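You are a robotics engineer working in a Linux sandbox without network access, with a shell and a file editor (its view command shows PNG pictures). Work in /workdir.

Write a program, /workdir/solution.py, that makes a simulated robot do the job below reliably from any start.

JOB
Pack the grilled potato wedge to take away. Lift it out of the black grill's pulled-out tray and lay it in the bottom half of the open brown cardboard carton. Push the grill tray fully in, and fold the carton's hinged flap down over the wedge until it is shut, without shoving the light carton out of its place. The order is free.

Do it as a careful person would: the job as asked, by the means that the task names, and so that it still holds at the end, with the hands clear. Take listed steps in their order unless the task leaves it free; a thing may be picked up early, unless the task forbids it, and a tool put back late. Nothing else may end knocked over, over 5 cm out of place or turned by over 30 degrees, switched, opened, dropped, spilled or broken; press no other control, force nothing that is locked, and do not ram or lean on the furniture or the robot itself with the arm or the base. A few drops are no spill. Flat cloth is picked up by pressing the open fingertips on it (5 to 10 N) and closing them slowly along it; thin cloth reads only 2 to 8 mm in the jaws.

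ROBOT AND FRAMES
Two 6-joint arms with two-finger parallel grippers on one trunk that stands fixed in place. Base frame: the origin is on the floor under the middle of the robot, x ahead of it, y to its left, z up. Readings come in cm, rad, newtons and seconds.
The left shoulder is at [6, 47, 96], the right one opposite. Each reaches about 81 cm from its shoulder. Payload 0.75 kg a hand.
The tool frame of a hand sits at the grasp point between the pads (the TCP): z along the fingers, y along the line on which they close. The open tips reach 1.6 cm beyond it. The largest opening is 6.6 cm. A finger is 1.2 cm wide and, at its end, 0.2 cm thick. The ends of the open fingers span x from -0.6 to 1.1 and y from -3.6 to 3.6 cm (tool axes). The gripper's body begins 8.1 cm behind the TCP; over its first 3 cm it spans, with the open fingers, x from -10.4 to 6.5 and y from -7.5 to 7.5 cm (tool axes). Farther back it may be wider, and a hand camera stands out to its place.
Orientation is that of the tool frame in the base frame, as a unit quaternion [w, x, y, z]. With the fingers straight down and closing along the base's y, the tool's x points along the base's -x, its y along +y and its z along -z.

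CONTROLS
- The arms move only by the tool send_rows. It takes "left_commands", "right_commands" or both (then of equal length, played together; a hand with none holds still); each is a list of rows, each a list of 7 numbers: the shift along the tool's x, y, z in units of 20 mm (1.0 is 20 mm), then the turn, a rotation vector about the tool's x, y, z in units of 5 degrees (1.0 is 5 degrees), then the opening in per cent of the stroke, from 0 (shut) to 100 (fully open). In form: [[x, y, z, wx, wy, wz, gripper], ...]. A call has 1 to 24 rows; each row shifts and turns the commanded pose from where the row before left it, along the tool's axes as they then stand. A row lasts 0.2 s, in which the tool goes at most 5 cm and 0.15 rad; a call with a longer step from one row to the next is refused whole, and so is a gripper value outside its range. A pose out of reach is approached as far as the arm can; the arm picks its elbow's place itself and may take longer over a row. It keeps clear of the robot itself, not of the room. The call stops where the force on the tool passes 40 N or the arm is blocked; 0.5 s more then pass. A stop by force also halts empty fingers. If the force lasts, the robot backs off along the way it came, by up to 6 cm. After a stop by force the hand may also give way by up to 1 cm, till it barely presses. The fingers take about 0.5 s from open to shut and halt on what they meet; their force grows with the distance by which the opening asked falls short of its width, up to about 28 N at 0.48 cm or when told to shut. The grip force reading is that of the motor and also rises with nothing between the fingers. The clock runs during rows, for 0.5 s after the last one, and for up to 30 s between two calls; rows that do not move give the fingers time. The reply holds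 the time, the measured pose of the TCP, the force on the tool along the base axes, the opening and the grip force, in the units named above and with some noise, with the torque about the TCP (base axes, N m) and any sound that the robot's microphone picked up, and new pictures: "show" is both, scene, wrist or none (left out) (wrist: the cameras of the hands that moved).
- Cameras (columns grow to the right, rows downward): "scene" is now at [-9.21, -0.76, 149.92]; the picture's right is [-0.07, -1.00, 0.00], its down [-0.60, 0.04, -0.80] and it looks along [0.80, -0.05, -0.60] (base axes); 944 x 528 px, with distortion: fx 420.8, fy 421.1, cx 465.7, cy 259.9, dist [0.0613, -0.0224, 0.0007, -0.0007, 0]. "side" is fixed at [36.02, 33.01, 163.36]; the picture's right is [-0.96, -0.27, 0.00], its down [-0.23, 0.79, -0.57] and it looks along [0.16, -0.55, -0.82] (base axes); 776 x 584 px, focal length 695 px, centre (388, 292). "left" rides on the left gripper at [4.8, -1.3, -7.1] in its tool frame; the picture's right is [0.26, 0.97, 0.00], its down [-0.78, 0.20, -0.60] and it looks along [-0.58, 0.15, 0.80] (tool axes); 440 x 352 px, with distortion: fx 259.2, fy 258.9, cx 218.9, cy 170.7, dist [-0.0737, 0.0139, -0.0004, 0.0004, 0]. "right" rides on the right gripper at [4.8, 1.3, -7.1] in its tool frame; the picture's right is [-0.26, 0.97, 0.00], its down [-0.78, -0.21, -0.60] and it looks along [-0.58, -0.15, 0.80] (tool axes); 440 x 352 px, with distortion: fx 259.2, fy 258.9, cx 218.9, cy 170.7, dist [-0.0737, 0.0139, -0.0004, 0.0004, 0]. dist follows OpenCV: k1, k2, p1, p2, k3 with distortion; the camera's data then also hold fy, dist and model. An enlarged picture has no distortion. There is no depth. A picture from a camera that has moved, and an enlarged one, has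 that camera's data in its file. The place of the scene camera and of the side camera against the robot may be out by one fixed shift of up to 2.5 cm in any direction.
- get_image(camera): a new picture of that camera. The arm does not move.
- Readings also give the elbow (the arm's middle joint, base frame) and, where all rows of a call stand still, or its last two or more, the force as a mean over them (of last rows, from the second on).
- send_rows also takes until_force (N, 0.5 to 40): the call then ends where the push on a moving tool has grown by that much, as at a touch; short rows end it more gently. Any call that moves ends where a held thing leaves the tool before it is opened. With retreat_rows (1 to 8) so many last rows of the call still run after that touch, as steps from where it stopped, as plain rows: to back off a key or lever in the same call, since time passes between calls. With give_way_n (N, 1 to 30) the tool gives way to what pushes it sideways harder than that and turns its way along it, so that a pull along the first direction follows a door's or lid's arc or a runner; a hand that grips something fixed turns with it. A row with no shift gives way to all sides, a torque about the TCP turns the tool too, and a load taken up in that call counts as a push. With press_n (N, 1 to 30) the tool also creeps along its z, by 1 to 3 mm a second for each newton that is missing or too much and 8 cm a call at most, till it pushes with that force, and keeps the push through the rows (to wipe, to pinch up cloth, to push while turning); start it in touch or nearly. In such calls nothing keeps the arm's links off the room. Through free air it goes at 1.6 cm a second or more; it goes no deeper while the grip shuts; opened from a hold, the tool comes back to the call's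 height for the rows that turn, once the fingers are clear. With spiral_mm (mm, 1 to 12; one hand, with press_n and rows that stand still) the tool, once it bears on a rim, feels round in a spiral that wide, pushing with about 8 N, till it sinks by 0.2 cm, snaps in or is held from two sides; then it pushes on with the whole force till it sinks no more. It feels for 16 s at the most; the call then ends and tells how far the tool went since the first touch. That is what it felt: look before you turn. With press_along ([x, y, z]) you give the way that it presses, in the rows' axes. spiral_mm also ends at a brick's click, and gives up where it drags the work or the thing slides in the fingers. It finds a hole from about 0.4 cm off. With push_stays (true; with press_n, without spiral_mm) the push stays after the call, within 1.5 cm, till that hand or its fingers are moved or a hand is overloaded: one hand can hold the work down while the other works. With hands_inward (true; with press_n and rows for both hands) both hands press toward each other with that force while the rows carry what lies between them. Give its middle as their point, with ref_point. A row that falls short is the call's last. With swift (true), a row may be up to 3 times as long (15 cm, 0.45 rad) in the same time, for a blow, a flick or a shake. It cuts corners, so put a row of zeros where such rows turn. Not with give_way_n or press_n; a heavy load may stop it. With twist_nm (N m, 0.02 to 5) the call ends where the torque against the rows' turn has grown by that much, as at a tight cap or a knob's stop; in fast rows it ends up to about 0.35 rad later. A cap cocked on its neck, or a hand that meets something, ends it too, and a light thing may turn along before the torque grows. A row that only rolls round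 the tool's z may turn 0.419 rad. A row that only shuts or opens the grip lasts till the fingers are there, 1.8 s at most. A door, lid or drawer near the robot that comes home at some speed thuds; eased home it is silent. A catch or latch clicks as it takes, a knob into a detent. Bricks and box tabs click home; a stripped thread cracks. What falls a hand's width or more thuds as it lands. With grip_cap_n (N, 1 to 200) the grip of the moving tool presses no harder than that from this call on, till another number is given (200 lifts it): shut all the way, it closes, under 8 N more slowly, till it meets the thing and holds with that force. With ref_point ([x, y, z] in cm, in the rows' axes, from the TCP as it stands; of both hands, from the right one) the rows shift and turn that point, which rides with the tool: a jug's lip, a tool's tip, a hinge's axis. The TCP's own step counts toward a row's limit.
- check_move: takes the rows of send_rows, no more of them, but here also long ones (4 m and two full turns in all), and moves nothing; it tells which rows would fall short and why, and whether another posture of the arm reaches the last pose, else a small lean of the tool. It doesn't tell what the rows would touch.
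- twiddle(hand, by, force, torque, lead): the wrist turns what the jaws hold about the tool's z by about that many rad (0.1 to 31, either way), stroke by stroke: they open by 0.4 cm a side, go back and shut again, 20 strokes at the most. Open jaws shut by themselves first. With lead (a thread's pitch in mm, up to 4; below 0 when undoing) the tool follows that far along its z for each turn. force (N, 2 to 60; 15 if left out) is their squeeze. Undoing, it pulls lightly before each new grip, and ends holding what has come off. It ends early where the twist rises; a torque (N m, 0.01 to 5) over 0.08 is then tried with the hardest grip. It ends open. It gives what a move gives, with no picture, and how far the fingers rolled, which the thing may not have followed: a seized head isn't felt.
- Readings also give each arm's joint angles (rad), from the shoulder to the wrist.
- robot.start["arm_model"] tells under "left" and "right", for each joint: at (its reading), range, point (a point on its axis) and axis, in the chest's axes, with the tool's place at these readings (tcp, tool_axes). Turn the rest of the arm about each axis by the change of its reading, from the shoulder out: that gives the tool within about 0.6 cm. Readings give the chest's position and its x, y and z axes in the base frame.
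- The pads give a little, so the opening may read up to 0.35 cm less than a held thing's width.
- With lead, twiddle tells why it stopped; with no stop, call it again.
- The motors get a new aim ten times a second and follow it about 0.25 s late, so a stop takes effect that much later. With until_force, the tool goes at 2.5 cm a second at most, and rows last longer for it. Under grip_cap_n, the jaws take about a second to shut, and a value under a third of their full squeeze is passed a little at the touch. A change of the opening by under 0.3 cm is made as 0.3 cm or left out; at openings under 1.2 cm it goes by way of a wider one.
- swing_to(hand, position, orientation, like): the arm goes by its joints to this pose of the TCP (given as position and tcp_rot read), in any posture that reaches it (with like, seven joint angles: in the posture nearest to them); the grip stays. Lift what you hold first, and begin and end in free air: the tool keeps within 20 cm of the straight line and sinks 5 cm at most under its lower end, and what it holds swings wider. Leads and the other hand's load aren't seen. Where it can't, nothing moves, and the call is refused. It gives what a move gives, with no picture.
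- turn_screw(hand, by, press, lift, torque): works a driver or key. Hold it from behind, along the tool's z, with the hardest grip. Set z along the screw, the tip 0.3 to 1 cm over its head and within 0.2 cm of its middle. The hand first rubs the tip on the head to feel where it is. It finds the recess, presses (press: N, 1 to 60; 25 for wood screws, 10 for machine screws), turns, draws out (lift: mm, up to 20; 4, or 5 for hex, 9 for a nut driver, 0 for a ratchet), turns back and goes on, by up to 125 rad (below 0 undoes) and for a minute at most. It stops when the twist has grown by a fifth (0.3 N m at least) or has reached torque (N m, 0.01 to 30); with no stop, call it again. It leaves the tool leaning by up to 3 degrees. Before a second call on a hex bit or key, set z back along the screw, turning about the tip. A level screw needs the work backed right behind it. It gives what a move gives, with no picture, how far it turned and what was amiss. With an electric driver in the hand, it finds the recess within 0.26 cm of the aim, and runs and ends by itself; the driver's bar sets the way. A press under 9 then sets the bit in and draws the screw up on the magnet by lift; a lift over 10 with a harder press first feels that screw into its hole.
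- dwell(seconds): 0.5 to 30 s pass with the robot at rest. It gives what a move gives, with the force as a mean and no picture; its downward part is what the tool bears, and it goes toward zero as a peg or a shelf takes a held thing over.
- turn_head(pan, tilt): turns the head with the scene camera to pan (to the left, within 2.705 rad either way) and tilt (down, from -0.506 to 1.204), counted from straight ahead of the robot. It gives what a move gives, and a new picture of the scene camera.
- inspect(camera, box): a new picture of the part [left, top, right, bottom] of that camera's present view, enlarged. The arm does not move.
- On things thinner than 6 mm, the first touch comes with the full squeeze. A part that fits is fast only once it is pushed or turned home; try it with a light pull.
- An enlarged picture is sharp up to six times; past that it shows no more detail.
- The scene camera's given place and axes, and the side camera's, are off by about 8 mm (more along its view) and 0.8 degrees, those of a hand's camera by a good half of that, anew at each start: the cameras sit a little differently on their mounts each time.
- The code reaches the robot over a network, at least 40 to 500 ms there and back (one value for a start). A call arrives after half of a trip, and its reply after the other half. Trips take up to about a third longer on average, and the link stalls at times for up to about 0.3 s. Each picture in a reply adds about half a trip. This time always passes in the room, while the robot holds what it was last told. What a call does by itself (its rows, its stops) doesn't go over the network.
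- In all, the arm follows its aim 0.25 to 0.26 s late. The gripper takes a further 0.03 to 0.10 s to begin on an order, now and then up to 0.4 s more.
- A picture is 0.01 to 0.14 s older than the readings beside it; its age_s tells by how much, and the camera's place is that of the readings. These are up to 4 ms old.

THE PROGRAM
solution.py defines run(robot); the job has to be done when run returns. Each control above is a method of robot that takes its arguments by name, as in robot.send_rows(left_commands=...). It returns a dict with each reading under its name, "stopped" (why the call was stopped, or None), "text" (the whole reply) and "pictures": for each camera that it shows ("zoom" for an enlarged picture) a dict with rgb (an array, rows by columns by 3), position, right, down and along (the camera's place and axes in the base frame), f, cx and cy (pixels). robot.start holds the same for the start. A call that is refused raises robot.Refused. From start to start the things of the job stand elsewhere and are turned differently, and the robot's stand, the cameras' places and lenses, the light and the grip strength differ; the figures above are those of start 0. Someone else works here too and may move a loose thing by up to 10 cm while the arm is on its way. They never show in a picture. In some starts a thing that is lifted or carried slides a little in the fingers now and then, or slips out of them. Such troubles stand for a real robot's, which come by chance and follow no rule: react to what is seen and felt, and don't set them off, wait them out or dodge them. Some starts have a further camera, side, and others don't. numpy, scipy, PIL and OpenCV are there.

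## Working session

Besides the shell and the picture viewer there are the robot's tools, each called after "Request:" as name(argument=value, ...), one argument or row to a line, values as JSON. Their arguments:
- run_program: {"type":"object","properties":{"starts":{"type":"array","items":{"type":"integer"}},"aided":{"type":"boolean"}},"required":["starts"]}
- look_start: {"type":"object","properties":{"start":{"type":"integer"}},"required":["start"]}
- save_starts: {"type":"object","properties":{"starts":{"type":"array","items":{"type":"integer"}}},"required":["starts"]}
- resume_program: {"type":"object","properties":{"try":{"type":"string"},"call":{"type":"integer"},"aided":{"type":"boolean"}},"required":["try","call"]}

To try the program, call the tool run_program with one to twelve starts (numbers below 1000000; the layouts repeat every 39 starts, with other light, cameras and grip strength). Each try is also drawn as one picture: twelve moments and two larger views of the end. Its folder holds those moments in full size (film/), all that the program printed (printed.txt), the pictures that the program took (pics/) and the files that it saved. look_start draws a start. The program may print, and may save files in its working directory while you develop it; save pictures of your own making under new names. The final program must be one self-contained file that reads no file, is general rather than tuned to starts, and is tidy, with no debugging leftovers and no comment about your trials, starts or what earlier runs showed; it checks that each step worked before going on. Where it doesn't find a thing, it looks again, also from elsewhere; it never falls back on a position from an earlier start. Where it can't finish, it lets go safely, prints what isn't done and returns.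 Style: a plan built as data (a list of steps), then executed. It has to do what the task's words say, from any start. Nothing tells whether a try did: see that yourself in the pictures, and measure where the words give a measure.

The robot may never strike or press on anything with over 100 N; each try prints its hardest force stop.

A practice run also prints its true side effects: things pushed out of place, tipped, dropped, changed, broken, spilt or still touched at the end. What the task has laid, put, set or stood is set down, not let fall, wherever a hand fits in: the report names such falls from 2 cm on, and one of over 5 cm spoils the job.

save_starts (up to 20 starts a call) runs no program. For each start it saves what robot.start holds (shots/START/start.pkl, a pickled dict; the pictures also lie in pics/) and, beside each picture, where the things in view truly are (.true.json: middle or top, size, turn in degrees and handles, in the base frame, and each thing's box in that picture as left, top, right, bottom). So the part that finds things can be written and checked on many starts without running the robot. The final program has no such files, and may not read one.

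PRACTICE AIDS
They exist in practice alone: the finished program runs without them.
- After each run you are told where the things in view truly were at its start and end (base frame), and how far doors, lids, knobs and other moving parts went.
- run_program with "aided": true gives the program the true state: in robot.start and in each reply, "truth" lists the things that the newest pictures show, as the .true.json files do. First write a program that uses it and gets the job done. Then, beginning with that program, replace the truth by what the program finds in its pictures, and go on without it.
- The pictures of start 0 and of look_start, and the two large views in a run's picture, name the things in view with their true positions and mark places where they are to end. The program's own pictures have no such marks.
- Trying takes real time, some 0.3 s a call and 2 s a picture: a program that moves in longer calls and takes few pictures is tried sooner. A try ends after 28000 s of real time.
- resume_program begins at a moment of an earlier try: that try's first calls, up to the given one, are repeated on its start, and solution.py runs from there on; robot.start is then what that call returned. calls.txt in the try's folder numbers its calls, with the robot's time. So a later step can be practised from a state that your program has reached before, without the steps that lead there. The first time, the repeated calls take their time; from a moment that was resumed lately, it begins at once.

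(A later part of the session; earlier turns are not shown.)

View /workdir/dev/m1.png

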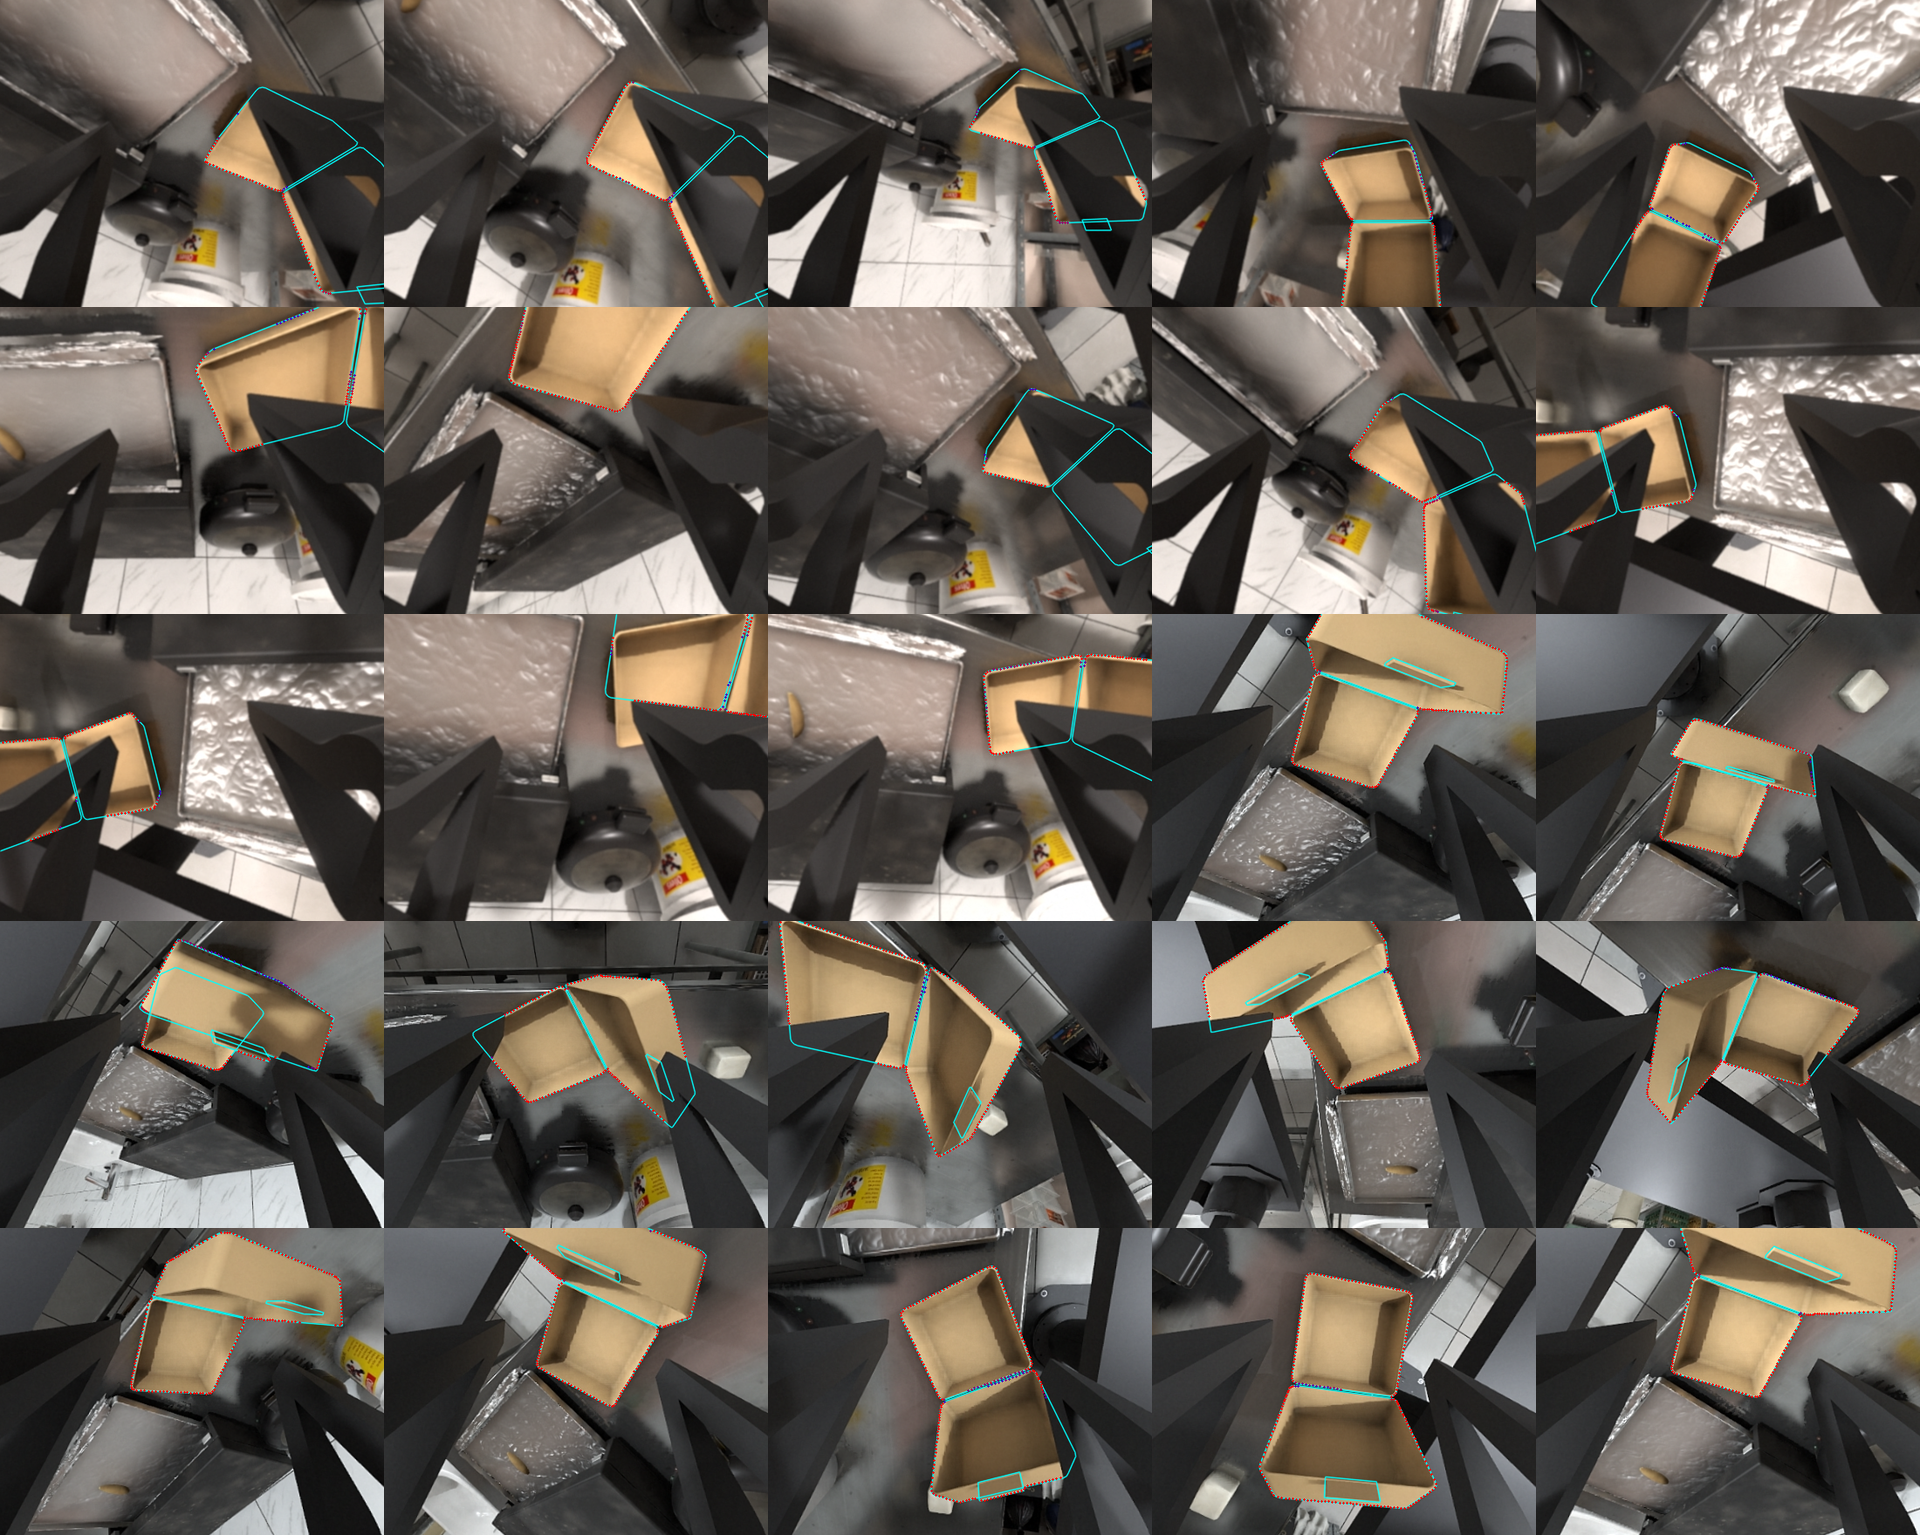

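```bash
cd /workdir; ls; ls dev runs shots; cat dev/util.py dev/lib0.py dev/fit0.py
```

```text
dev
pics
runs
shots
solution.py
start0
dev:
__pycache__
fit0.py
hand_err.pkl
lib0.py
m1.png
m2.png
m3.png
m4.png
mont.py
summ.py
t_feat.py
t_hand.py
t_shape.py
util.py

runs:
002_start0
003_start5
004_start12
004_start13
004_start5
005_start5

shots:
0
1
10
11
12
13
14
15
16
17
18
19
2
3
4
5
6
7
8
9
import json,pickle,glob,os
import numpy as np, cv2
from PIL import Image
from scipy.spatial.transform import Rotation as Rot
def load(s): return pickle.load(open(f'/workdir/shots/{s}/start.pkl','rb'))
def truth(s,cam=None):
    T={}
    for f in glob.glob(f'/workdir/shots/{s}/pics/000_{cam or "*"}.true.json'):
        for t in json.load(open(f))['things']:
            if 'top' in t: T['floor']=t
            else: T[t['name']]=t
    return T
def loadpic(path):
    p=json.load(open(path.replace('.png','.json')))
    p={k:(np.array(v) if isinstance(v,list) else v) for k,v in p.items()}
    p['rgb']=np.array(Image.open(path).convert('RGB'))
    return p
def proj(p,P):
    P=np.atleast_2d(np.array(P,float))
    R=np.array([p['right'],p['down'],p['along']])
    c=(P-p['position'])@R.T
    x,y=c[:,0]/c[:,2],c[:,1]/c[:,2]
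    if 'dist' in p:
        k1,k2,p1,p2,k3=p['dist']; r2=x*x+y*y; g=1+k1*r2+k2*r2*r2+k3*r2**3
        x,y=x*g+2*p1*x*y+p2*(r2+2*x*x),y*g+p1*(r2+2*y*y)+2*p2*x*y
    return np.c_[p['cx']+p['f']*x,p['cy']+p.get('fy',p['f'])*y]
import numpy as np, os, sys, pickle, time
from scipy.spatial.transform import Rotation as Rot
np.set_printoptions(precision=2,suppress=True,linewidth=170)
Z=np.array([0,0,1.])
DOWN=np.diag([-1.,1,-1])
def Rz(a): return Rot.from_rotvec([0,0,a]).as_matrix()
def pose(r,h):
    w,x,y,z=r[h+'_tcp_rot']
    return np.array(r[h+'_position'],float),Rot.from_quat([x,y,z,w]).as_matrix()
def rows(p0,R0,p1,R1,g,step=3.0,turn=0.12):
    rv=Rot.from_matrix(R0.T@R1).as_rotvec()
    n=max(1,int(np.ceil(max(np.linalg.norm(p1-p0)/step,np.linalg.norm(rv)/turn))))
    out=[];R=R0
    for i in range(n):
        out.append([*(R.T@(p1-p0)/n/2),*(np.degrees(rv)/n/5),g])
        R=R@Rot.from_rotvec(rv/n).as_matrix()
    return [[float(v) for v in r] for r in out]
def orient(yaw,lean=0,az=0):
    """yaw: direction of tool -x; lean: tips towards azimuth az"""
    return Rot.from_rotvec(lean*np.array([np.sin(az),-np.cos(az),0])).as_matrix()@Rz(yaw)@DOWN
class Bot:
    def __init__(s,robot):
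        s.robot=robot;s.r=robot.start;s.cmd={h:pose(s.r,h) for h in('left','right')};s.g={'left':100,'right':100};s.log=[]
    def T(s,name=None):
        T={}
        for t in s.r.get('truth',[]):
            T['floor' if 'top' in t else t['name']]=t
        return T if name is None else T.get(name)
    def keep(s,r,tag=''):
        s.r=r;s.log.append((tag,r));return r
    def go(s,h,p,R=None,g=None,step=3.0,tag='',**kw):
        p0,R0=s.cmd[h];p=np.array(p,float);R=R0 if R is None else R
        if g is not None:s.g[h]=g
        rs=rows(p0,R0,p,R,s.g[h],step)
        show=kw.pop('show','none')
        while rs:
            r=s.keep(s.robot.send_rows(**{h+'_commands':rs[:24]},show=show if len(rs)<=24 else 'none',**kw),tag);rs=rs[24:]
            if r['stopped']:break
        s.cmd[h]=(p,R)
        pm,Rm=pose(r,h)
        extra=[l for l in r['text'].split('\n') if not l.startswith(('left_','right_','chest','head','clock','right j','left j'))]
        print(tag,h,r['clock'],'at',pm,'err',pm-p,np.degrees(Rot.from_matrix(Rm@R.T).as_rotvec()),'F',r[h+'_ft_force'],'w',r[h+'_width'],r[h+'_grip_force'],r['stopped'],extra or '')
        if r['stopped']:s.cmd[h]=(pm,Rm)
        return r
    def by(s,h,d,**kw): return s.go(h,s.cmd[h][0]+d,**kw)
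    def zoom(s,P,half,cam='scene',tag='zoom'):
        sys.path.insert(0,'/workdir/dev');from util import proj
        p=s.lastpic(cam);u=proj(p,P)[0];H,W=p['rgb'].shape[:2]
        hw=half*p['f']/np.linalg.norm(np.array(P)-p['position']);hh=hw*H/W
        hw=max(hw,hw*W/H*0.75);hh=hw*H/W
        b=[max(0,u[0]-hw),max(0,u[1]-hh),min(W,u[0]+hw),min(H,u[1]+hh)]
        return s.keep(s.robot.inspect(camera=cam,box=[int(v) for v in b]),tag)
    def lastpic(s,cam):
        for t,r in s.log[::-1]:
            if cam in r.get('pictures',{}):return r['pictures'][cam]
        return s.robot.start['pictures'][cam]
    def save(s): pickle.dump([('start',s.robot.start)]+s.log,open('log.pkl','wb'))
import sys; sys.path.insert(0,'/workdir/dev')
from util import *
from scipy.ndimage import map_coordinates
from scipy.optimize import least_squares
Z=np.array([0,0,1.])
def rot(v): return cv2.Rodrigues(np.asarray(v,float))[0]
def balance(rgb):
    im=rgb.astype(np.float32)
    s=im[::3,::3].reshape(-1,3); s=s[(s.max(1)<245)&(s.min(1)>25)]
    lr=np.log(s/s[:,1:2])
    ok=np.abs(lr[:,0]-lr[:,2])<0.3
    return im/np.exp(np.median(lr[ok],axis=0))
def feats(rgb):
    im=cv2.GaussianBlur(balance(rgb),(0,0),0.7)
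    Y=(im[...,0]+im[...,1])/2;c=Y-im[...,2]
    return c/(Y+20),c,Y
def ring(half,r,halfy=None):
    hy=half if halfy is None else halfy
    return np.array([[sx*(half-r+r*np.cos(a)),sy*(hy-r+r*np.sin(a))] for sx in(1,-1) for sy in(1,-1) for a in np.linspace(0,np.pi/2,4)])
SH=dict(base=5.5,rim=6.5,h=3.6,r=0.7,hinge=6.62,lrim=6.5,ltop=5.65,ld=3.45,lc=6.7,tabw=1.85,tabl=14.4,lz=0.)
def carton(v,S=SH):
    x,y,z,yaw,th=v[:5]
    f=np.array([np.cos(yaw),np.sin(yaw),0]);s=np.cross(Z,f);o=np.array([x,y,z])
    def shell(o,u,n,a,b,d):
        A=ring(a,S['r']);B=ring(b,S['r'])
        return np.r_[o+A[:,:1]*u+A[:,1:]*s,o+d*n+B[:,:1]*u+B[:,1:]*s]
    H=o-S['hinge']*f+S['h']*Z;u=np.cos(th)*f+np.sin(th)*Z;n=np.cos(th)*Z-np.sin(th)*f
    tab=np.array([H+a*u+b*s+c*n for a in(12.9,S['tabl']) for b in(-S['tabw'],S['tabw']) for c in(0.1,0.25)])
    return [shell(o,f,Z,S['base'],S['rim'],S['h']),shell(H+S['lc']*u+S['lz']*n,u,n,S['lrim'],S['ltop'],S['ld']-S['lz']),tab]
def view(p,P,e,pivot): return proj(p,pivot+(P-pivot)@rot(e))
def contour(p,parts,e,pivot,step=4):
    U=[view(p,P,e,pivot) for P in parts];hulls=[cv2.convexHull(u.astype(np.float32),returnPoints=False)[:,0] for u in U]
    off=np.cumsum([0]+[len(P) for P in parts]);out=[]
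    for k,(u,h) in enumerate(zip(U,hulls)):
        c=u.mean(0)
        for i,j in zip(h,np.roll(h,-1)):
            d=u[j]-u[i];L=np.linalg.norm(d);m=min(int(L/step+0.5),150)
            if m==0: continue
            n=np.array([d[1],-d[0]])/L
            if n@(u[i]-c)<0:n=-n
            for t in (np.arange(m)+.5)/m:
                q=u[i]+t*d
                if all(cv2.pointPolygonTest(U[o][hulls[o]].astype(np.float32),(float(q[0]),float(q[1])),True)<-2 for o in range(len(parts)) if o!=k):
                    out.append((off[k]+i,off[k]+j,t,*n))
    o=np.array(out);return o[:,0].astype(int),o[:,1].astype(int),o[:,2:3],o[:,3:]
def match(F,u,n,reach):
    tan,c,Y=F
    t=np.arange(-reach-3,reach+3.01,0.5)
    Q=u[:,None]+t[None,:,None]*n[:,None]
    S=lambda I:map_coordinates(I,[Q[...,1]-0.5,Q[...,0]-0.5],order=1,cval=np.nan)
    T=S(tan);C=S(c)
    g=(C[:,4:-8]-C[:,8:-4]); tt=t[6:-6]
    inside=T[:,:-12];outside=T[:,12:]
    sc=np.where((inside>0.24)&(outside<inside+0.03),g,0);sc=np.nan_to_num(sc)
    sc=sc*np.exp(-0.5*(tt/reach*1.2)**2)*np.clip((inside-outside)/0.12,0.05,1)
    sc=np.nan_to_num(sc)
    k=sc.argmax(1);i=np.arange(len(k))
    idx=np.clip(k[:,None]+np.arange(-3,4),0,len(tt)-1);w=np.clip(np.nan_to_num(g)[i[:,None],idx]-0.5*np.nan_to_num(g)[i,k][:,None],0,None)+1e-9
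    d=(w*tt[idx]).sum(1)/w.sum(1)
    return u+d[:,None]*n,np.clip(sc[i,k]/15,0,1)*(sc[i,k]>3)
def fit(p,v0,sig,pivot,S=SH,reaches=(20,12,6,3,2),F=None):
    F=F or feats(p['rgb']);v=np.array(v0,float);v0=v.copy()
    for reach in reaches:
        I,J,t,n=contour(p,carton(v,S),v[5:],pivot)
        def pts(v,S=S):
            P=np.concatenate(carton(v,S));return view(p,P[I]*(1-t)+P[J]*t,v[5:],pivot)
        q,w=match(F,pts(v),n,reach)
        res=lambda v,S=S,q=q,n=n,w=w,pts=pts:((pts(v,S)-q)*n).sum(1)*w
        r=least_squares(lambda v:np.r_[res(v),(v-v0)/sig*1.5],v,loss='soft_l1',f_scale=max(0.5,reach/6),x_scale=sig);v=r.x
    return v,res,(q,w)
def draw(p,v,pivot,qw=None,S=SH,k=1):
    im=cv2.resize(p['rgb'],None,fx=k,fy=k,interpolation=cv2.INTER_CUBIC)
    for P in carton(v,S):
        u=view(p,P,v[5:],pivot)*k;cv2.polylines(im,[cv2.convexHull(((u-.5)*16).astype(np.int32))],True,(0,255,255),1,cv2.LINE_AA,4)
    if qw:
        for a,w in zip(*qw):
            if w>0:cv2.circle(im,tuple((a*k).astype(int).tolist()),1,(int(255*w),0,255-int(255*w)),-1)
    return Image.fromarray(im)
def truev(T):
    if isinstance(T,list):T={('floor' if 'top' in t else t['name']):t for t in T}
    c=np.array(T['floor']['top']);l=T['burger box lid']
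    return np.array([c[0],c[1],80,np.radians(T['floor']['yaw']-90),np.radians(l['now']),0,0,0])

def undist(p):
    if 'dist' not in p: return p
    K=np.array([[p['f'],0,p['cx']-.5],[0,p['fy'],p['cy']-.5],[0,0,1]]);K2=K.copy();K2[1,1]=p['f']
    q={k:v for k,v in p.items() if k not in('dist','fy')}
    q['rgb']=cv2.undistort(p['rgb'],K,np.array(p['dist']),None,K2);return q
```

```bash
cd /workdir; cat solution.py; cat dev/t_hand.py; cat dev/mont.py; cat dev/summ.py; cat shots/0/pics/*scene.true.json | head -120
```

```text
import sys; sys.path.insert(0,'/workdir/dev')
from lib0 import *
def run(robot):
    b=Bot(robot);T=b.T()
    b.keep(robot.turn_head(pan=-0.1,tilt=0.35),'head')
    cam=b.r['pictures']['scene']['position']
    P=np.array([36,4,130.])
    b.go('right',[36,-10,125],orient(np.pi/2,np.radians(60),np.pi/2))
    for yaw,g in ((20,100),(20,0),(110,0),(110,100),(-70,0)):
        R=orient(np.pi/2,np.pi/2,np.pi/2)@Rz(np.radians(yaw))
        b.go('right',P,R,g=g,tag=f'shape {yaw} {g}');b.go('right',P,R,show='scene',tag='settle')
        b.zoom(P-R[:,2]*12,17,tag=f'shape {yaw} {g}')
    b.go('right',[30,-35,120],orient(0),g=100)
    b.keep(robot.turn_head(pan=-0.5,tilt=1.0),'head')
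    b.save()
from fit0 import *
from mont import mont
np.set_printoptions(precision=2,suppress=True,linewidth=190)
def pose(r,h):
    w,x,y,z=r[h+'_tcp_rot']
    return np.array(r[h+'_position'],float),Rot.from_quat([x,y,z,w]).as_matrix()
out=[];ims=[]
for s in (5,12,13):
    L=pickle.load(open(f'/workdir/runs/004_start{s}/log.pkl','rb'));t=truev(L[0][1]['truth'])
    for tag,r in L:
        if tag!='view':continue
        h=list(r['pictures'])[0];p=undist(r['pictures'][h]);tcp,R=pose(r,h)
        F=feats(p['rgb']);m=np.where(F[0]>0.26,1,np.where(F[2]<55,-0.2,-1)).astype(np.float32)
        best=None
        for ez in (-.07,0,.07):
            v=t.copy();v[7]=ez
            M=np.zeros(m.shape,np.uint8)
            for P in carton(v): cv2.fillConvexPoly(M,cv2.convexHull(view(p,P,v[5:],tcp).astype(np.int32)),1)
            c=cv2.matchTemplate(np.pad(m,40),M.astype(np.float32),cv2.TM_CCORR);dy,dx=np.array(np.unravel_index(c.argmax(),c.shape))-40
            e=(dx*p['down']-dy*p['right'])/p['f'];v[5:]-=e*1.2
            sig=np.array([1.5,1.5,1.5,.001,.001,.08,.08,.08])
            v,res,qw=fit(p,v,sig,tcp,reaches=(16,10,6,3,2,2),F=F)
            if best is None or qw[1].sum()>best[2][1].sum():best=(v,res,qw)
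        v,res,qw=best
        dp=t[:3]-v[:3];e=v[5:]
        print(s,h,np.degrees(r[h+'_joint angles'])[[0,1,3,4,5,6]].round(),'dp',dp,'e',np.degrees(e),'tool',np.degrees(R.T@e),'dp tool',R.T@dp,round(qw[1].sum()),np.abs(res(v))[qw[1]>.5].mean().round(2))
        out.append((s,h,r[h+'_joint angles'],tcp,R,dp,e,qw[1].sum()));ims.append(draw(p,v,tcp,qw))
pickle.dump(out,open('hand_err.pkl','wb'))
mont(ims[:25],'/workdir/dev/m1.png',5,384,['']*30)
import sys
from PIL import Image, ImageDraw
def mont(files,out,cols,w,labels=None):
    ims=[Image.open(f).convert('RGB') if isinstance(f,str) else f for f in files]
    h=int(w*ims[0].height/ims[0].width)
    rows=(len(ims)+cols-1)//cols
    M=Image.new('RGB',(cols*w,rows*h))
    for i,im in enumerate(ims):
        im=im.resize((w,h),Image.LANCZOS)
        ImageDraw.Draw(im).text((3,3),labels[i] if labels else str(files[i])[-40:],fill=(255,255,0))
        M.paste(im,((i%cols)*w,(i//cols)*h))
    M.save(out)
if __name__=='__main__':
    mont(sys.argv[4:],sys.argv[1],int(sys.argv[2]),int(sys.argv[3]))
import json,pickle,sys,glob,os
import numpy as np
for s in sorted(int(x) for x in os.listdir('shots')):
    d=pickle.load(open(f'shots/{s}/start.pkl','rb'))
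    T={}
    for f in glob.glob(f'shots/{s}/pics/*.true.json'):
        for t in json.load(open(f))['things']:
            if 'top' in t: continue
            T[t['name']]=t
    w=T.get('potato wedge');tr=T.get('grill tray');l=T.get('burger box lid');b=T.get('burger box')
    print(s,list(d['pictures']),'chest',d['chest position'],'L',d['left_position'],'R',d['right_position'],d['head pan, tilt'], 'f',d['pictures']['scene']['f'],d['pictures']['left']['f'])
    if w:print('   wedge',w['centre'],w['size'],w['yaw'],w['foot_top_z'])
    if tr:print('   tray',tr['centre'],tr['handles'],tr['axis'],tr['now'],tr['shut_open'])
    if l:print('   lid',l['centre'],l['handles'],l['axis'],l['pivot'],l['now'])
    if b:print('   box',b['centre'],b['size'],b['yaw'])
    for n,t in T.items():
        if n not in('potato wedge','grill tray','burger box lid','burger box'): print('   ',n,t.get('centre'),t.get('size'))
{"time_s": 0.0, "things": [{"name": "potato wedge", "centre": [56.2, -23.2, 82.7], "size": [6.8, 1.7, 1.5], "yaw": 135.0, "tilt": 0, "foot_top_z": [82.0, 83.5], "box": [539, 320, 558, 338]}, {"name": "burger box", "top": [49.1, 3.9, 80.2], "size": [10.8, 10.8], "yaw": -72.0}, {"name": "grill tray", "centre": [50.2, -35.2, 82.2], "handles": [[40.1, -36.2, 83.2]], "moves": "slides", "axis": [-1.0, -0.07, 0.0], "now": 17.0, "shut_open": [0.0, 19.0], "box": [518, 299, 720, 400]}, {"name": "burger box lid", "centre": [59.8, 7.5, 89.0], "handles": [[60.1, 7.6, 96.6]], "moves": "turns", "axis": [-0.32, 0.95, 0.0], "pivot": [55.4, 6.0, 83.6], "now": 110.2, "shut_open": [0.0, 165.0], "box": [390, 270, 448, 340]}, {"name": "burger box", "centre": [49.1, 3.9, 81.8], "size": [13.0, 13.0, 3.6], "yaw": -72.0, "tilt": 0, "foot_top_z": [80.0, 83.6], "box": [394, 327, 470, 395]}, {"name": "white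 cheese piece", "centre": [48.0, 20.0, 81.5], "size": [4.5, 4.0, 3.0], "yaw": -90.0, "tilt": 0, "foot_top_z": [80.0, 83.0], "box": [339, 359, 365, 383]}]}
```

View /workdir/start0/pics/000_scene.png

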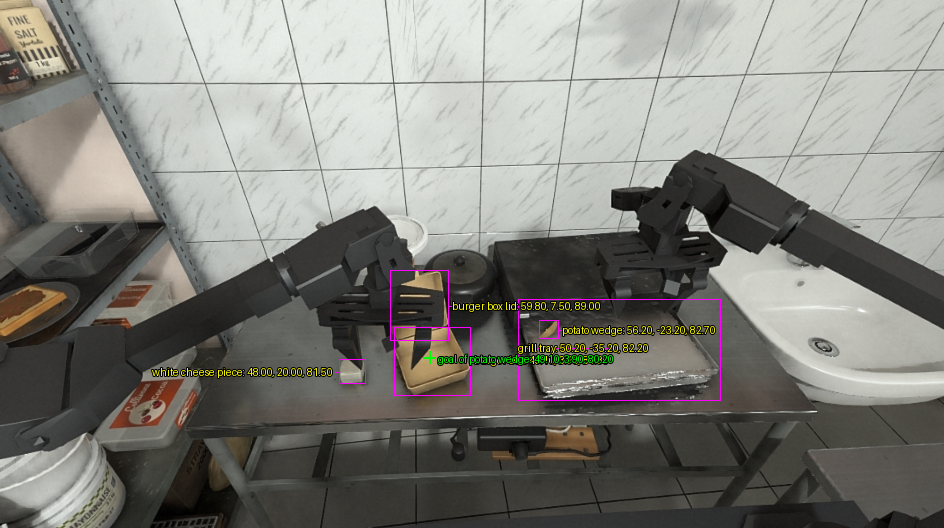

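```bash
cd /workdir; ls runs/004_start5 runs/004_start5/pics | head -60; python3 dev/summ.py | grep -E "^[0-9]|wedge|box  *\[|tray"
```

```text
runs/004_start5:
calls.txt
film
film.png
log.pkl
pics
printed.txt
solution.py

runs/004_start5/pics:
000_left.json
000_left.png
000_right.json
000_right.png
000_scene.json
000_scene.png
000_side.json
000_side.png
002_scene.json
002_scene.png
004_scene.json
004_scene.png
005_zoom.json
005_zoom.png
007_scene.json
007_scene.png
008_zoom.json
008_zoom.png
010_scene.json
010_scene.png
011_zoom.json
011_zoom.png
015_scene.json
015_scene.png
016_zoom.json
016_zoom.png
020_scene.json
020_scene.png
021_zoom.json
021_zoom.png
023_scene.json
023_scene.png
024_zoom.json
024_zoom.png
025_zoom.json
025_zoom.png
027_right.json
027_right.png
029_right.json
029_right.png
032_right.json
032_right.png
035_right.json
035_right.png
037_right.json
037_right.png
040_right.json
040_right.png
042_right.json
042_right.png
0 ['scene', 'right', 'left', 'side'] chest [0.0, -0.0, 96.02] L [27.98, 7.71, 107.13] R [31.61, -27.38, 112.12] [-0.066, 0.648] f 420.8 259.2
   wedge [56.2, -23.2, 82.7] [6.8, 1.7, 1.5] 135.0 [82.0, 83.5]
   tray [50.2, -35.2, 82.2] [[40.1, -36.2, 83.2]] [-1.0, -0.07, 0.0] 17.0 [0.0, 19.0]
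   box [49.1, 3.9, 81.8] [13.0, 13.0, 3.6] -72.0
1 ['scene', 'right', 'left', 'side'] chest [0.02, 0.03, 96.01] L [39.67, 47.02, 109.49] R [35.75, -33.82, 110.06] [-0.12, 0.895] f 410.2 259.2
   wedge [48.8, -32.1, 82.7] [6.8, 1.7, 1.5] 112.0 [82.0, 83.5]
   tray [45.2, -35.2, 82.2] [[35.1, -36.2, 83.2]] [-1.0, -0.07, 0.0] 17.0 [0.0, 19.0]
   box [44.3, -1.5, 81.8] [13.0, 13.0, 3.6] 87.0
    baking tray [58.5, 77.5, 96.2] [41.0, 21.0, 1.4]
    food box [67.8, 78.5, 98.9] [19.0, 15.0, 6.0]
2 ['scene', 'right', 'left', 'side'] chest [0.01, 0.02, 96.01] L [28.98, 1.67, 107.35] R [38.18, -31.49, 107.31] [-0.396, 0.81] f 378.7 259.2
   wedge [41.9, -36.8, 82.7] [6.8, 1.7, 1.5] -65.0 [82.0, 83.5]
   tray [40.2, -35.2, 82.2] [[30.1, -36.2, 83.2]] [-1.0, -0.07, 0.0] 17.0 [0.0, 19.0]
   box [41.5, 3.3, 81.8] [13.0, 13.0, 3.6] 89.0
3 ['scene', 'right', 'left', 'side'] chest [0.0, 0.01, 95.98] L [28.8, 3.52, 107.11] R [33.65, -31.1, 107.44] [-0.003, 0.934] f 355.0 259.2
   wedge [35.9, -35.5, 82.7] [6.8, 1.7, 1.5] 27.0 [82.0, 83.5]
   tray [35.2, -35.2, 82.2] [[25.1, -36.2, 83.2]] [-1.0, -0.07, 0.0] 17.0 [0.0, 19.0]
   box [31.7, 5.8, 81.8] [13.0, 13.0, 3.6] 14.0
4 ['scene', 'right', 'left', 'side'] chest [0.02, 0.0, 96.01] L [39.62, 47.06, 103.69] R [24.91, -33.66, 120.03] [-0.379, 1.031] f 348.8 259.2
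   wedge [39.0, -41.0, 82.7] [6.8, 1.7, 1.5] -26.0 [82.0, 83.5]
   tray [35.2, -40.2, 82.2] [[25.1, -41.2, 83.2]] [-1.0, -0.07, 0.0] 17.0 [0.0, 19.0]
    baking tray [48.5, 72.5, 96.2] [41.0, 21.0, 1.4]
    food box [57.8, 73.5, 98.9] [19.0, 15.0, 6.0]
5 ['scene', 'right', 'left', 'side'] chest [-0.0, -0.01, 95.99] L [39.71, 47.05, 113.49] R [33.19, -33.6, 113.93] [-0.15, 0.874] f 428.9 259.2
   wedge [43.3, -39.1, 82.7] [6.8, 1.7, 1.5] 0.0 [82.0, 83.5]
   tray [40.2, -35.2, 82.2] [[30.1, -36.2, 83.2]] [-1.0, -0.07, 0.0] 17.0 [0.0, 19.0]
   box [33.9, -6.5, 81.8] [13.0, 13.0, 3.6] 24.0
    baking tray [53.5, 77.5, 96.2] [41.0, 21.0, 1.4]
    food box [62.8, 78.5, 98.9] [19.0, 15.0, 6.0]
6 ['scene', 'right', 'left', 'side'] chest [0.01, 0.01, 95.99] L [30.04, 46.97, 113.92] R [33.91, -47.58, 114.26] [-0.733, 0.78] f 330.4 259.2
   wedge [38.4, -37.8, 82.7] [6.8, 1.7, 1.5] -61.0 [82.0, 83.5]
   tray [40.2, -35.2, 82.2] [[30.1, -36.2, 83.2]] [-1.0, -0.07, 0.0] 17.0 [0.0, 19.0]
    baking tray [53.5, 77.5, 96.2] [41.0, 21.0, 1.4]
7 ['scene', 'right', 'left', 'side'] chest [-0.01, -0.0, 96.0] L [39.67, 47.08, 110.84] R [29.19, -29.93, 111.3] [-0.19, 0.887] f 372.9 259.2
   wedge [35.8, -20.8, 82.7] [6.8, 1.7, 1.5] -135.0 [82.0, 83.5]
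   tray [35.2, -35.2, 82.2] [[25.1, -36.2, 83.2]] [-1.0, -0.07, 0.0] 17.0 [0.0, 19.0]
   box [30.4, -6.2, 81.8] [13.0, 13.0, 3.6] 19.0
    baking tray [48.5, 77.5, 96.2] [41.0, 21.0, 1.4]
    food box [57.8, 78.5, 98.9] [19.0, 15.0, 6.0]
8 ['scene', 'right', 'left', 'side'] chest [0.01, 0.01, 95.99] L [39.57, 46.94, 103.62] R [28.59, -30.5, 117.11] [-0.527, 0.831] f 394.7 259.2
   wedge [44.5, -28.0, 82.7] [6.8, 1.7, 1.5] -23.0 [82.0, 83.5]
   tray [40.2, -35.2, 82.2] [[30.1, -36.2, 83.2]] [-1.0, -0.07, 0.0] 17.0 [0.0, 19.0]
    baking tray [53.5, 77.5, 96.2] [41.0, 21.0, 1.4]
    food box [62.8, 78.5, 98.9] [19.0, 15.0, 6.0]
9 ['scene', 'right', 'left', 'side'] chest [-0.01, 0.02, 96.01] L [27.98, 7.71, 107.17] R [37.48, -28.22, 107.28] [-0.534, 0.878] f 385.2 259.2
   wedge [43.3, -26.5, 82.7] [6.8, 1.7, 1.5] 167.0 [82.0, 83.5]
   tray [35.2, -35.2, 82.2] [[25.1, -36.2, 83.2]] [-1.0, -0.07, 0.0] 17.0 [0.0, 19.0]
   box [35.4, 6.9, 81.8] [13.0, 13.0, 3.6] 145.0
10 ['scene', 'right', 'left', 'side'] chest [-0.02, 0.01, 96.01] L [39.57, 46.95, 103.61] R [28.5, -34.94, 118.73] [-0.108, 0.941] f 336.5 259.2
   wedge [37.8, -24.9, 82.7] [6.8, 1.7, 1.5] 143.0 [82.0, 83.5]
   tray [35.2, -35.2, 82.2] [[25.1, -36.2, 83.2]] [-1.0, -0.07, 0.0] 17.0 [0.0, 19.0]
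    baking tray [48.5, 77.5, 96.2] [41.0, 21.0, 1.4]
    food box [57.8, 78.5, 98.9] [19.0, 15.0, 6.0]
11 ['scene', 'right', 'left', 'side'] chest [0.01, -0.0, 95.98] L [28.94, 2.12, 107.09] R [37.51, -37.3, 112.71] [-0.387, 0.845] f 401.5 259.2
   wedge [37.5, -22.9, 82.7] [6.8, 1.7, 1.5] -127.0 [82.0, 83.5]
   tray [40.2, -35.2, 82.2] [[30.1, -36.2, 83.2]] [-1.0, -0.07, 0.0] 17.0 [0.0, 19.0]
   box [40.1, 4.3, 81.8] [13.0, 13.0, 3.6] 161.0
12 ['scene', 'right', 'left', 'side'] chest [0.01, -0.0, 95.98] L [28.78, 3.46, 107.1] R [32.9, -32.65, 111.56] [-0.23, 0.785] f 331.6 259.2
   wedge [40.0, -30.5, 82.7] [6.8, 1.7, 1.5] 57.0 [82.0, 83.5]
   tray [35.2, -35.2, 82.2] [[25.1, -36.2, 83.2]] [-1.0, -0.07, 0.0] 17.0 [0.0, 19.0]
   box [30.4, 3.8, 81.8] [13.0, 13.0, 3.6] -97.0
13 ['scene', 'right', 'left', 'side'] chest [0.02, -0.0, 96.0] L [39.62, 47.01, 109.68] R [34.65, -37.71, 110.02] [-0.234, 0.864] f 432.4 259.2
   wedge [34.5, -42.0, 82.7] [6.8, 1.7, 1.5] 54.0 [82.0, 83.5]
   tray [35.2, -40.2, 82.2] [[25.1, -41.2, 83.2]] [-1.0, -0.07, 0.0] 17.0 [0.0, 19.0]
   box [31.9, -10.7, 81.8] [13.0, 13.0, 3.6] -41.0
    baking tray [48.5, 72.5, 96.2] [41.0, 21.0, 1.4]
    food box [57.8, 73.5, 98.9] [19.0, 15.0, 6.0]
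14 ['scene', 'right', 'left', 'side'] chest [0.01, -0.01, 96.01] L [28.91, 3.0, 107.06] R [33.02, -25.75, 110.42] [-0.185, 0.705] f 345.3 259.2
   wedge [47.7, -21.6, 82.7] [6.8, 1.7, 1.5] 15.0 [82.0, 83.5]
   tray [40.2, -35.2, 82.2] [[30.1, -36.2, 83.2]] [-1.0, -0.07, 0.0] 17.0 [0.0, 19.0]
   box [36.8, -2.1, 81.8] [13.0, 13.0, 3.6] -118.0
15 ['scene', 'right', 'left', 'side'] chest [0.01, -0.01, 95.99] L [28.86, 3.3, 107.09] R [35.58, -22.02, 107.34] [-0.145, 0.749] f 395.8 259.2
   wedge [54.8, -31.2, 82.7] [6.8, 1.7, 1.5] -165.0 [82.0, 83.5]
   tray [50.2, -35.2, 82.2] [[40.1, -36.2, 83.2]] [-1.0, -0.07, 0.0] 17.0 [0.0, 19.0]
   box [43.5, 4.6, 81.8] [13.0, 13.0, 3.6] -81.0
16 ['scene', 'right', 'left', 'side'] chest [-0.03, -0.01, 96.0] L [28.38, 6.28, 110.02] R [27.64, -22.22, 115.2] [-0.187, 0.969] f 428.9 259.2
   wedge [34.6, -33.6, 82.7] [6.8, 1.7, 1.5] -111.0 [82.0, 83.5]
   tray [40.2, -35.2, 82.2] [[30.1, -36.2, 83.2]] [-1.0, -0.07, 0.0] 17.0 [0.0, 19.0]
   box [36.5, 6.9, 81.8] [13.0, 13.0, 3.6] -26.0
17 ['scene', 'right', 'left', 'side'] chest [-0.0, 0.01, 95.99] L [28.99, 1.67, 107.07] R [32.26, -34.0, 115.19] [-0.176, 0.873] f 375.1 259.2
   wedge [41.6, -29.8, 82.7] [6.8, 1.7, 1.5] 82.0 [82.0, 83.5]
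   tray [45.2, -35.2, 82.2] [[35.1, -36.2, 83.2]] [-1.0, -0.07, 0.0] 17.0 [0.0, 19.0]
   box [47.9, -3.9, 81.8] [13.0, 13.0, 3.6] -4.0
18 ['scene', 'right', 'left', 'side'] chest [-0.0, -0.01, 96.0] L [28.96, 2.08, 107.12] R [35.86, -35.45, 107.37] [-0.546, 0.824] f 388.9 259.2
   wedge [43.0, -30.3, 82.7] [6.8, 1.7, 1.5] -81.0 [82.0, 83.5]
   tray [50.2, -35.2, 82.2] [[40.1, -36.2, 83.2]] [-1.0, -0.07, 0.0] 17.0 [0.0, 19.0]
   box [43.1, -4.2, 81.8] [13.0, 13.0, 3.6] 75.0
19 ['scene', 'right', 'left', 'side'] chest [-0.0, -0.0, 95.98] L [28.96, 1.78, 107.06] R [39.16, -43.23, 110.75] [-0.424, 0.909] f 403.0 259.2
   wedge [40.9, -20.4, 82.7] [6.8, 1.7, 1.5] -179.0 [82.0, 83.5]
   tray [40.2, -35.2, 82.2] [[30.1, -36.2, 83.2]] [-1.0, -0.07, 0.0] 17.0 [0.0, 19.0]
   box [35.3, -5.4, 81.8] [13.0, 13.0, 3.6] 103.0
```

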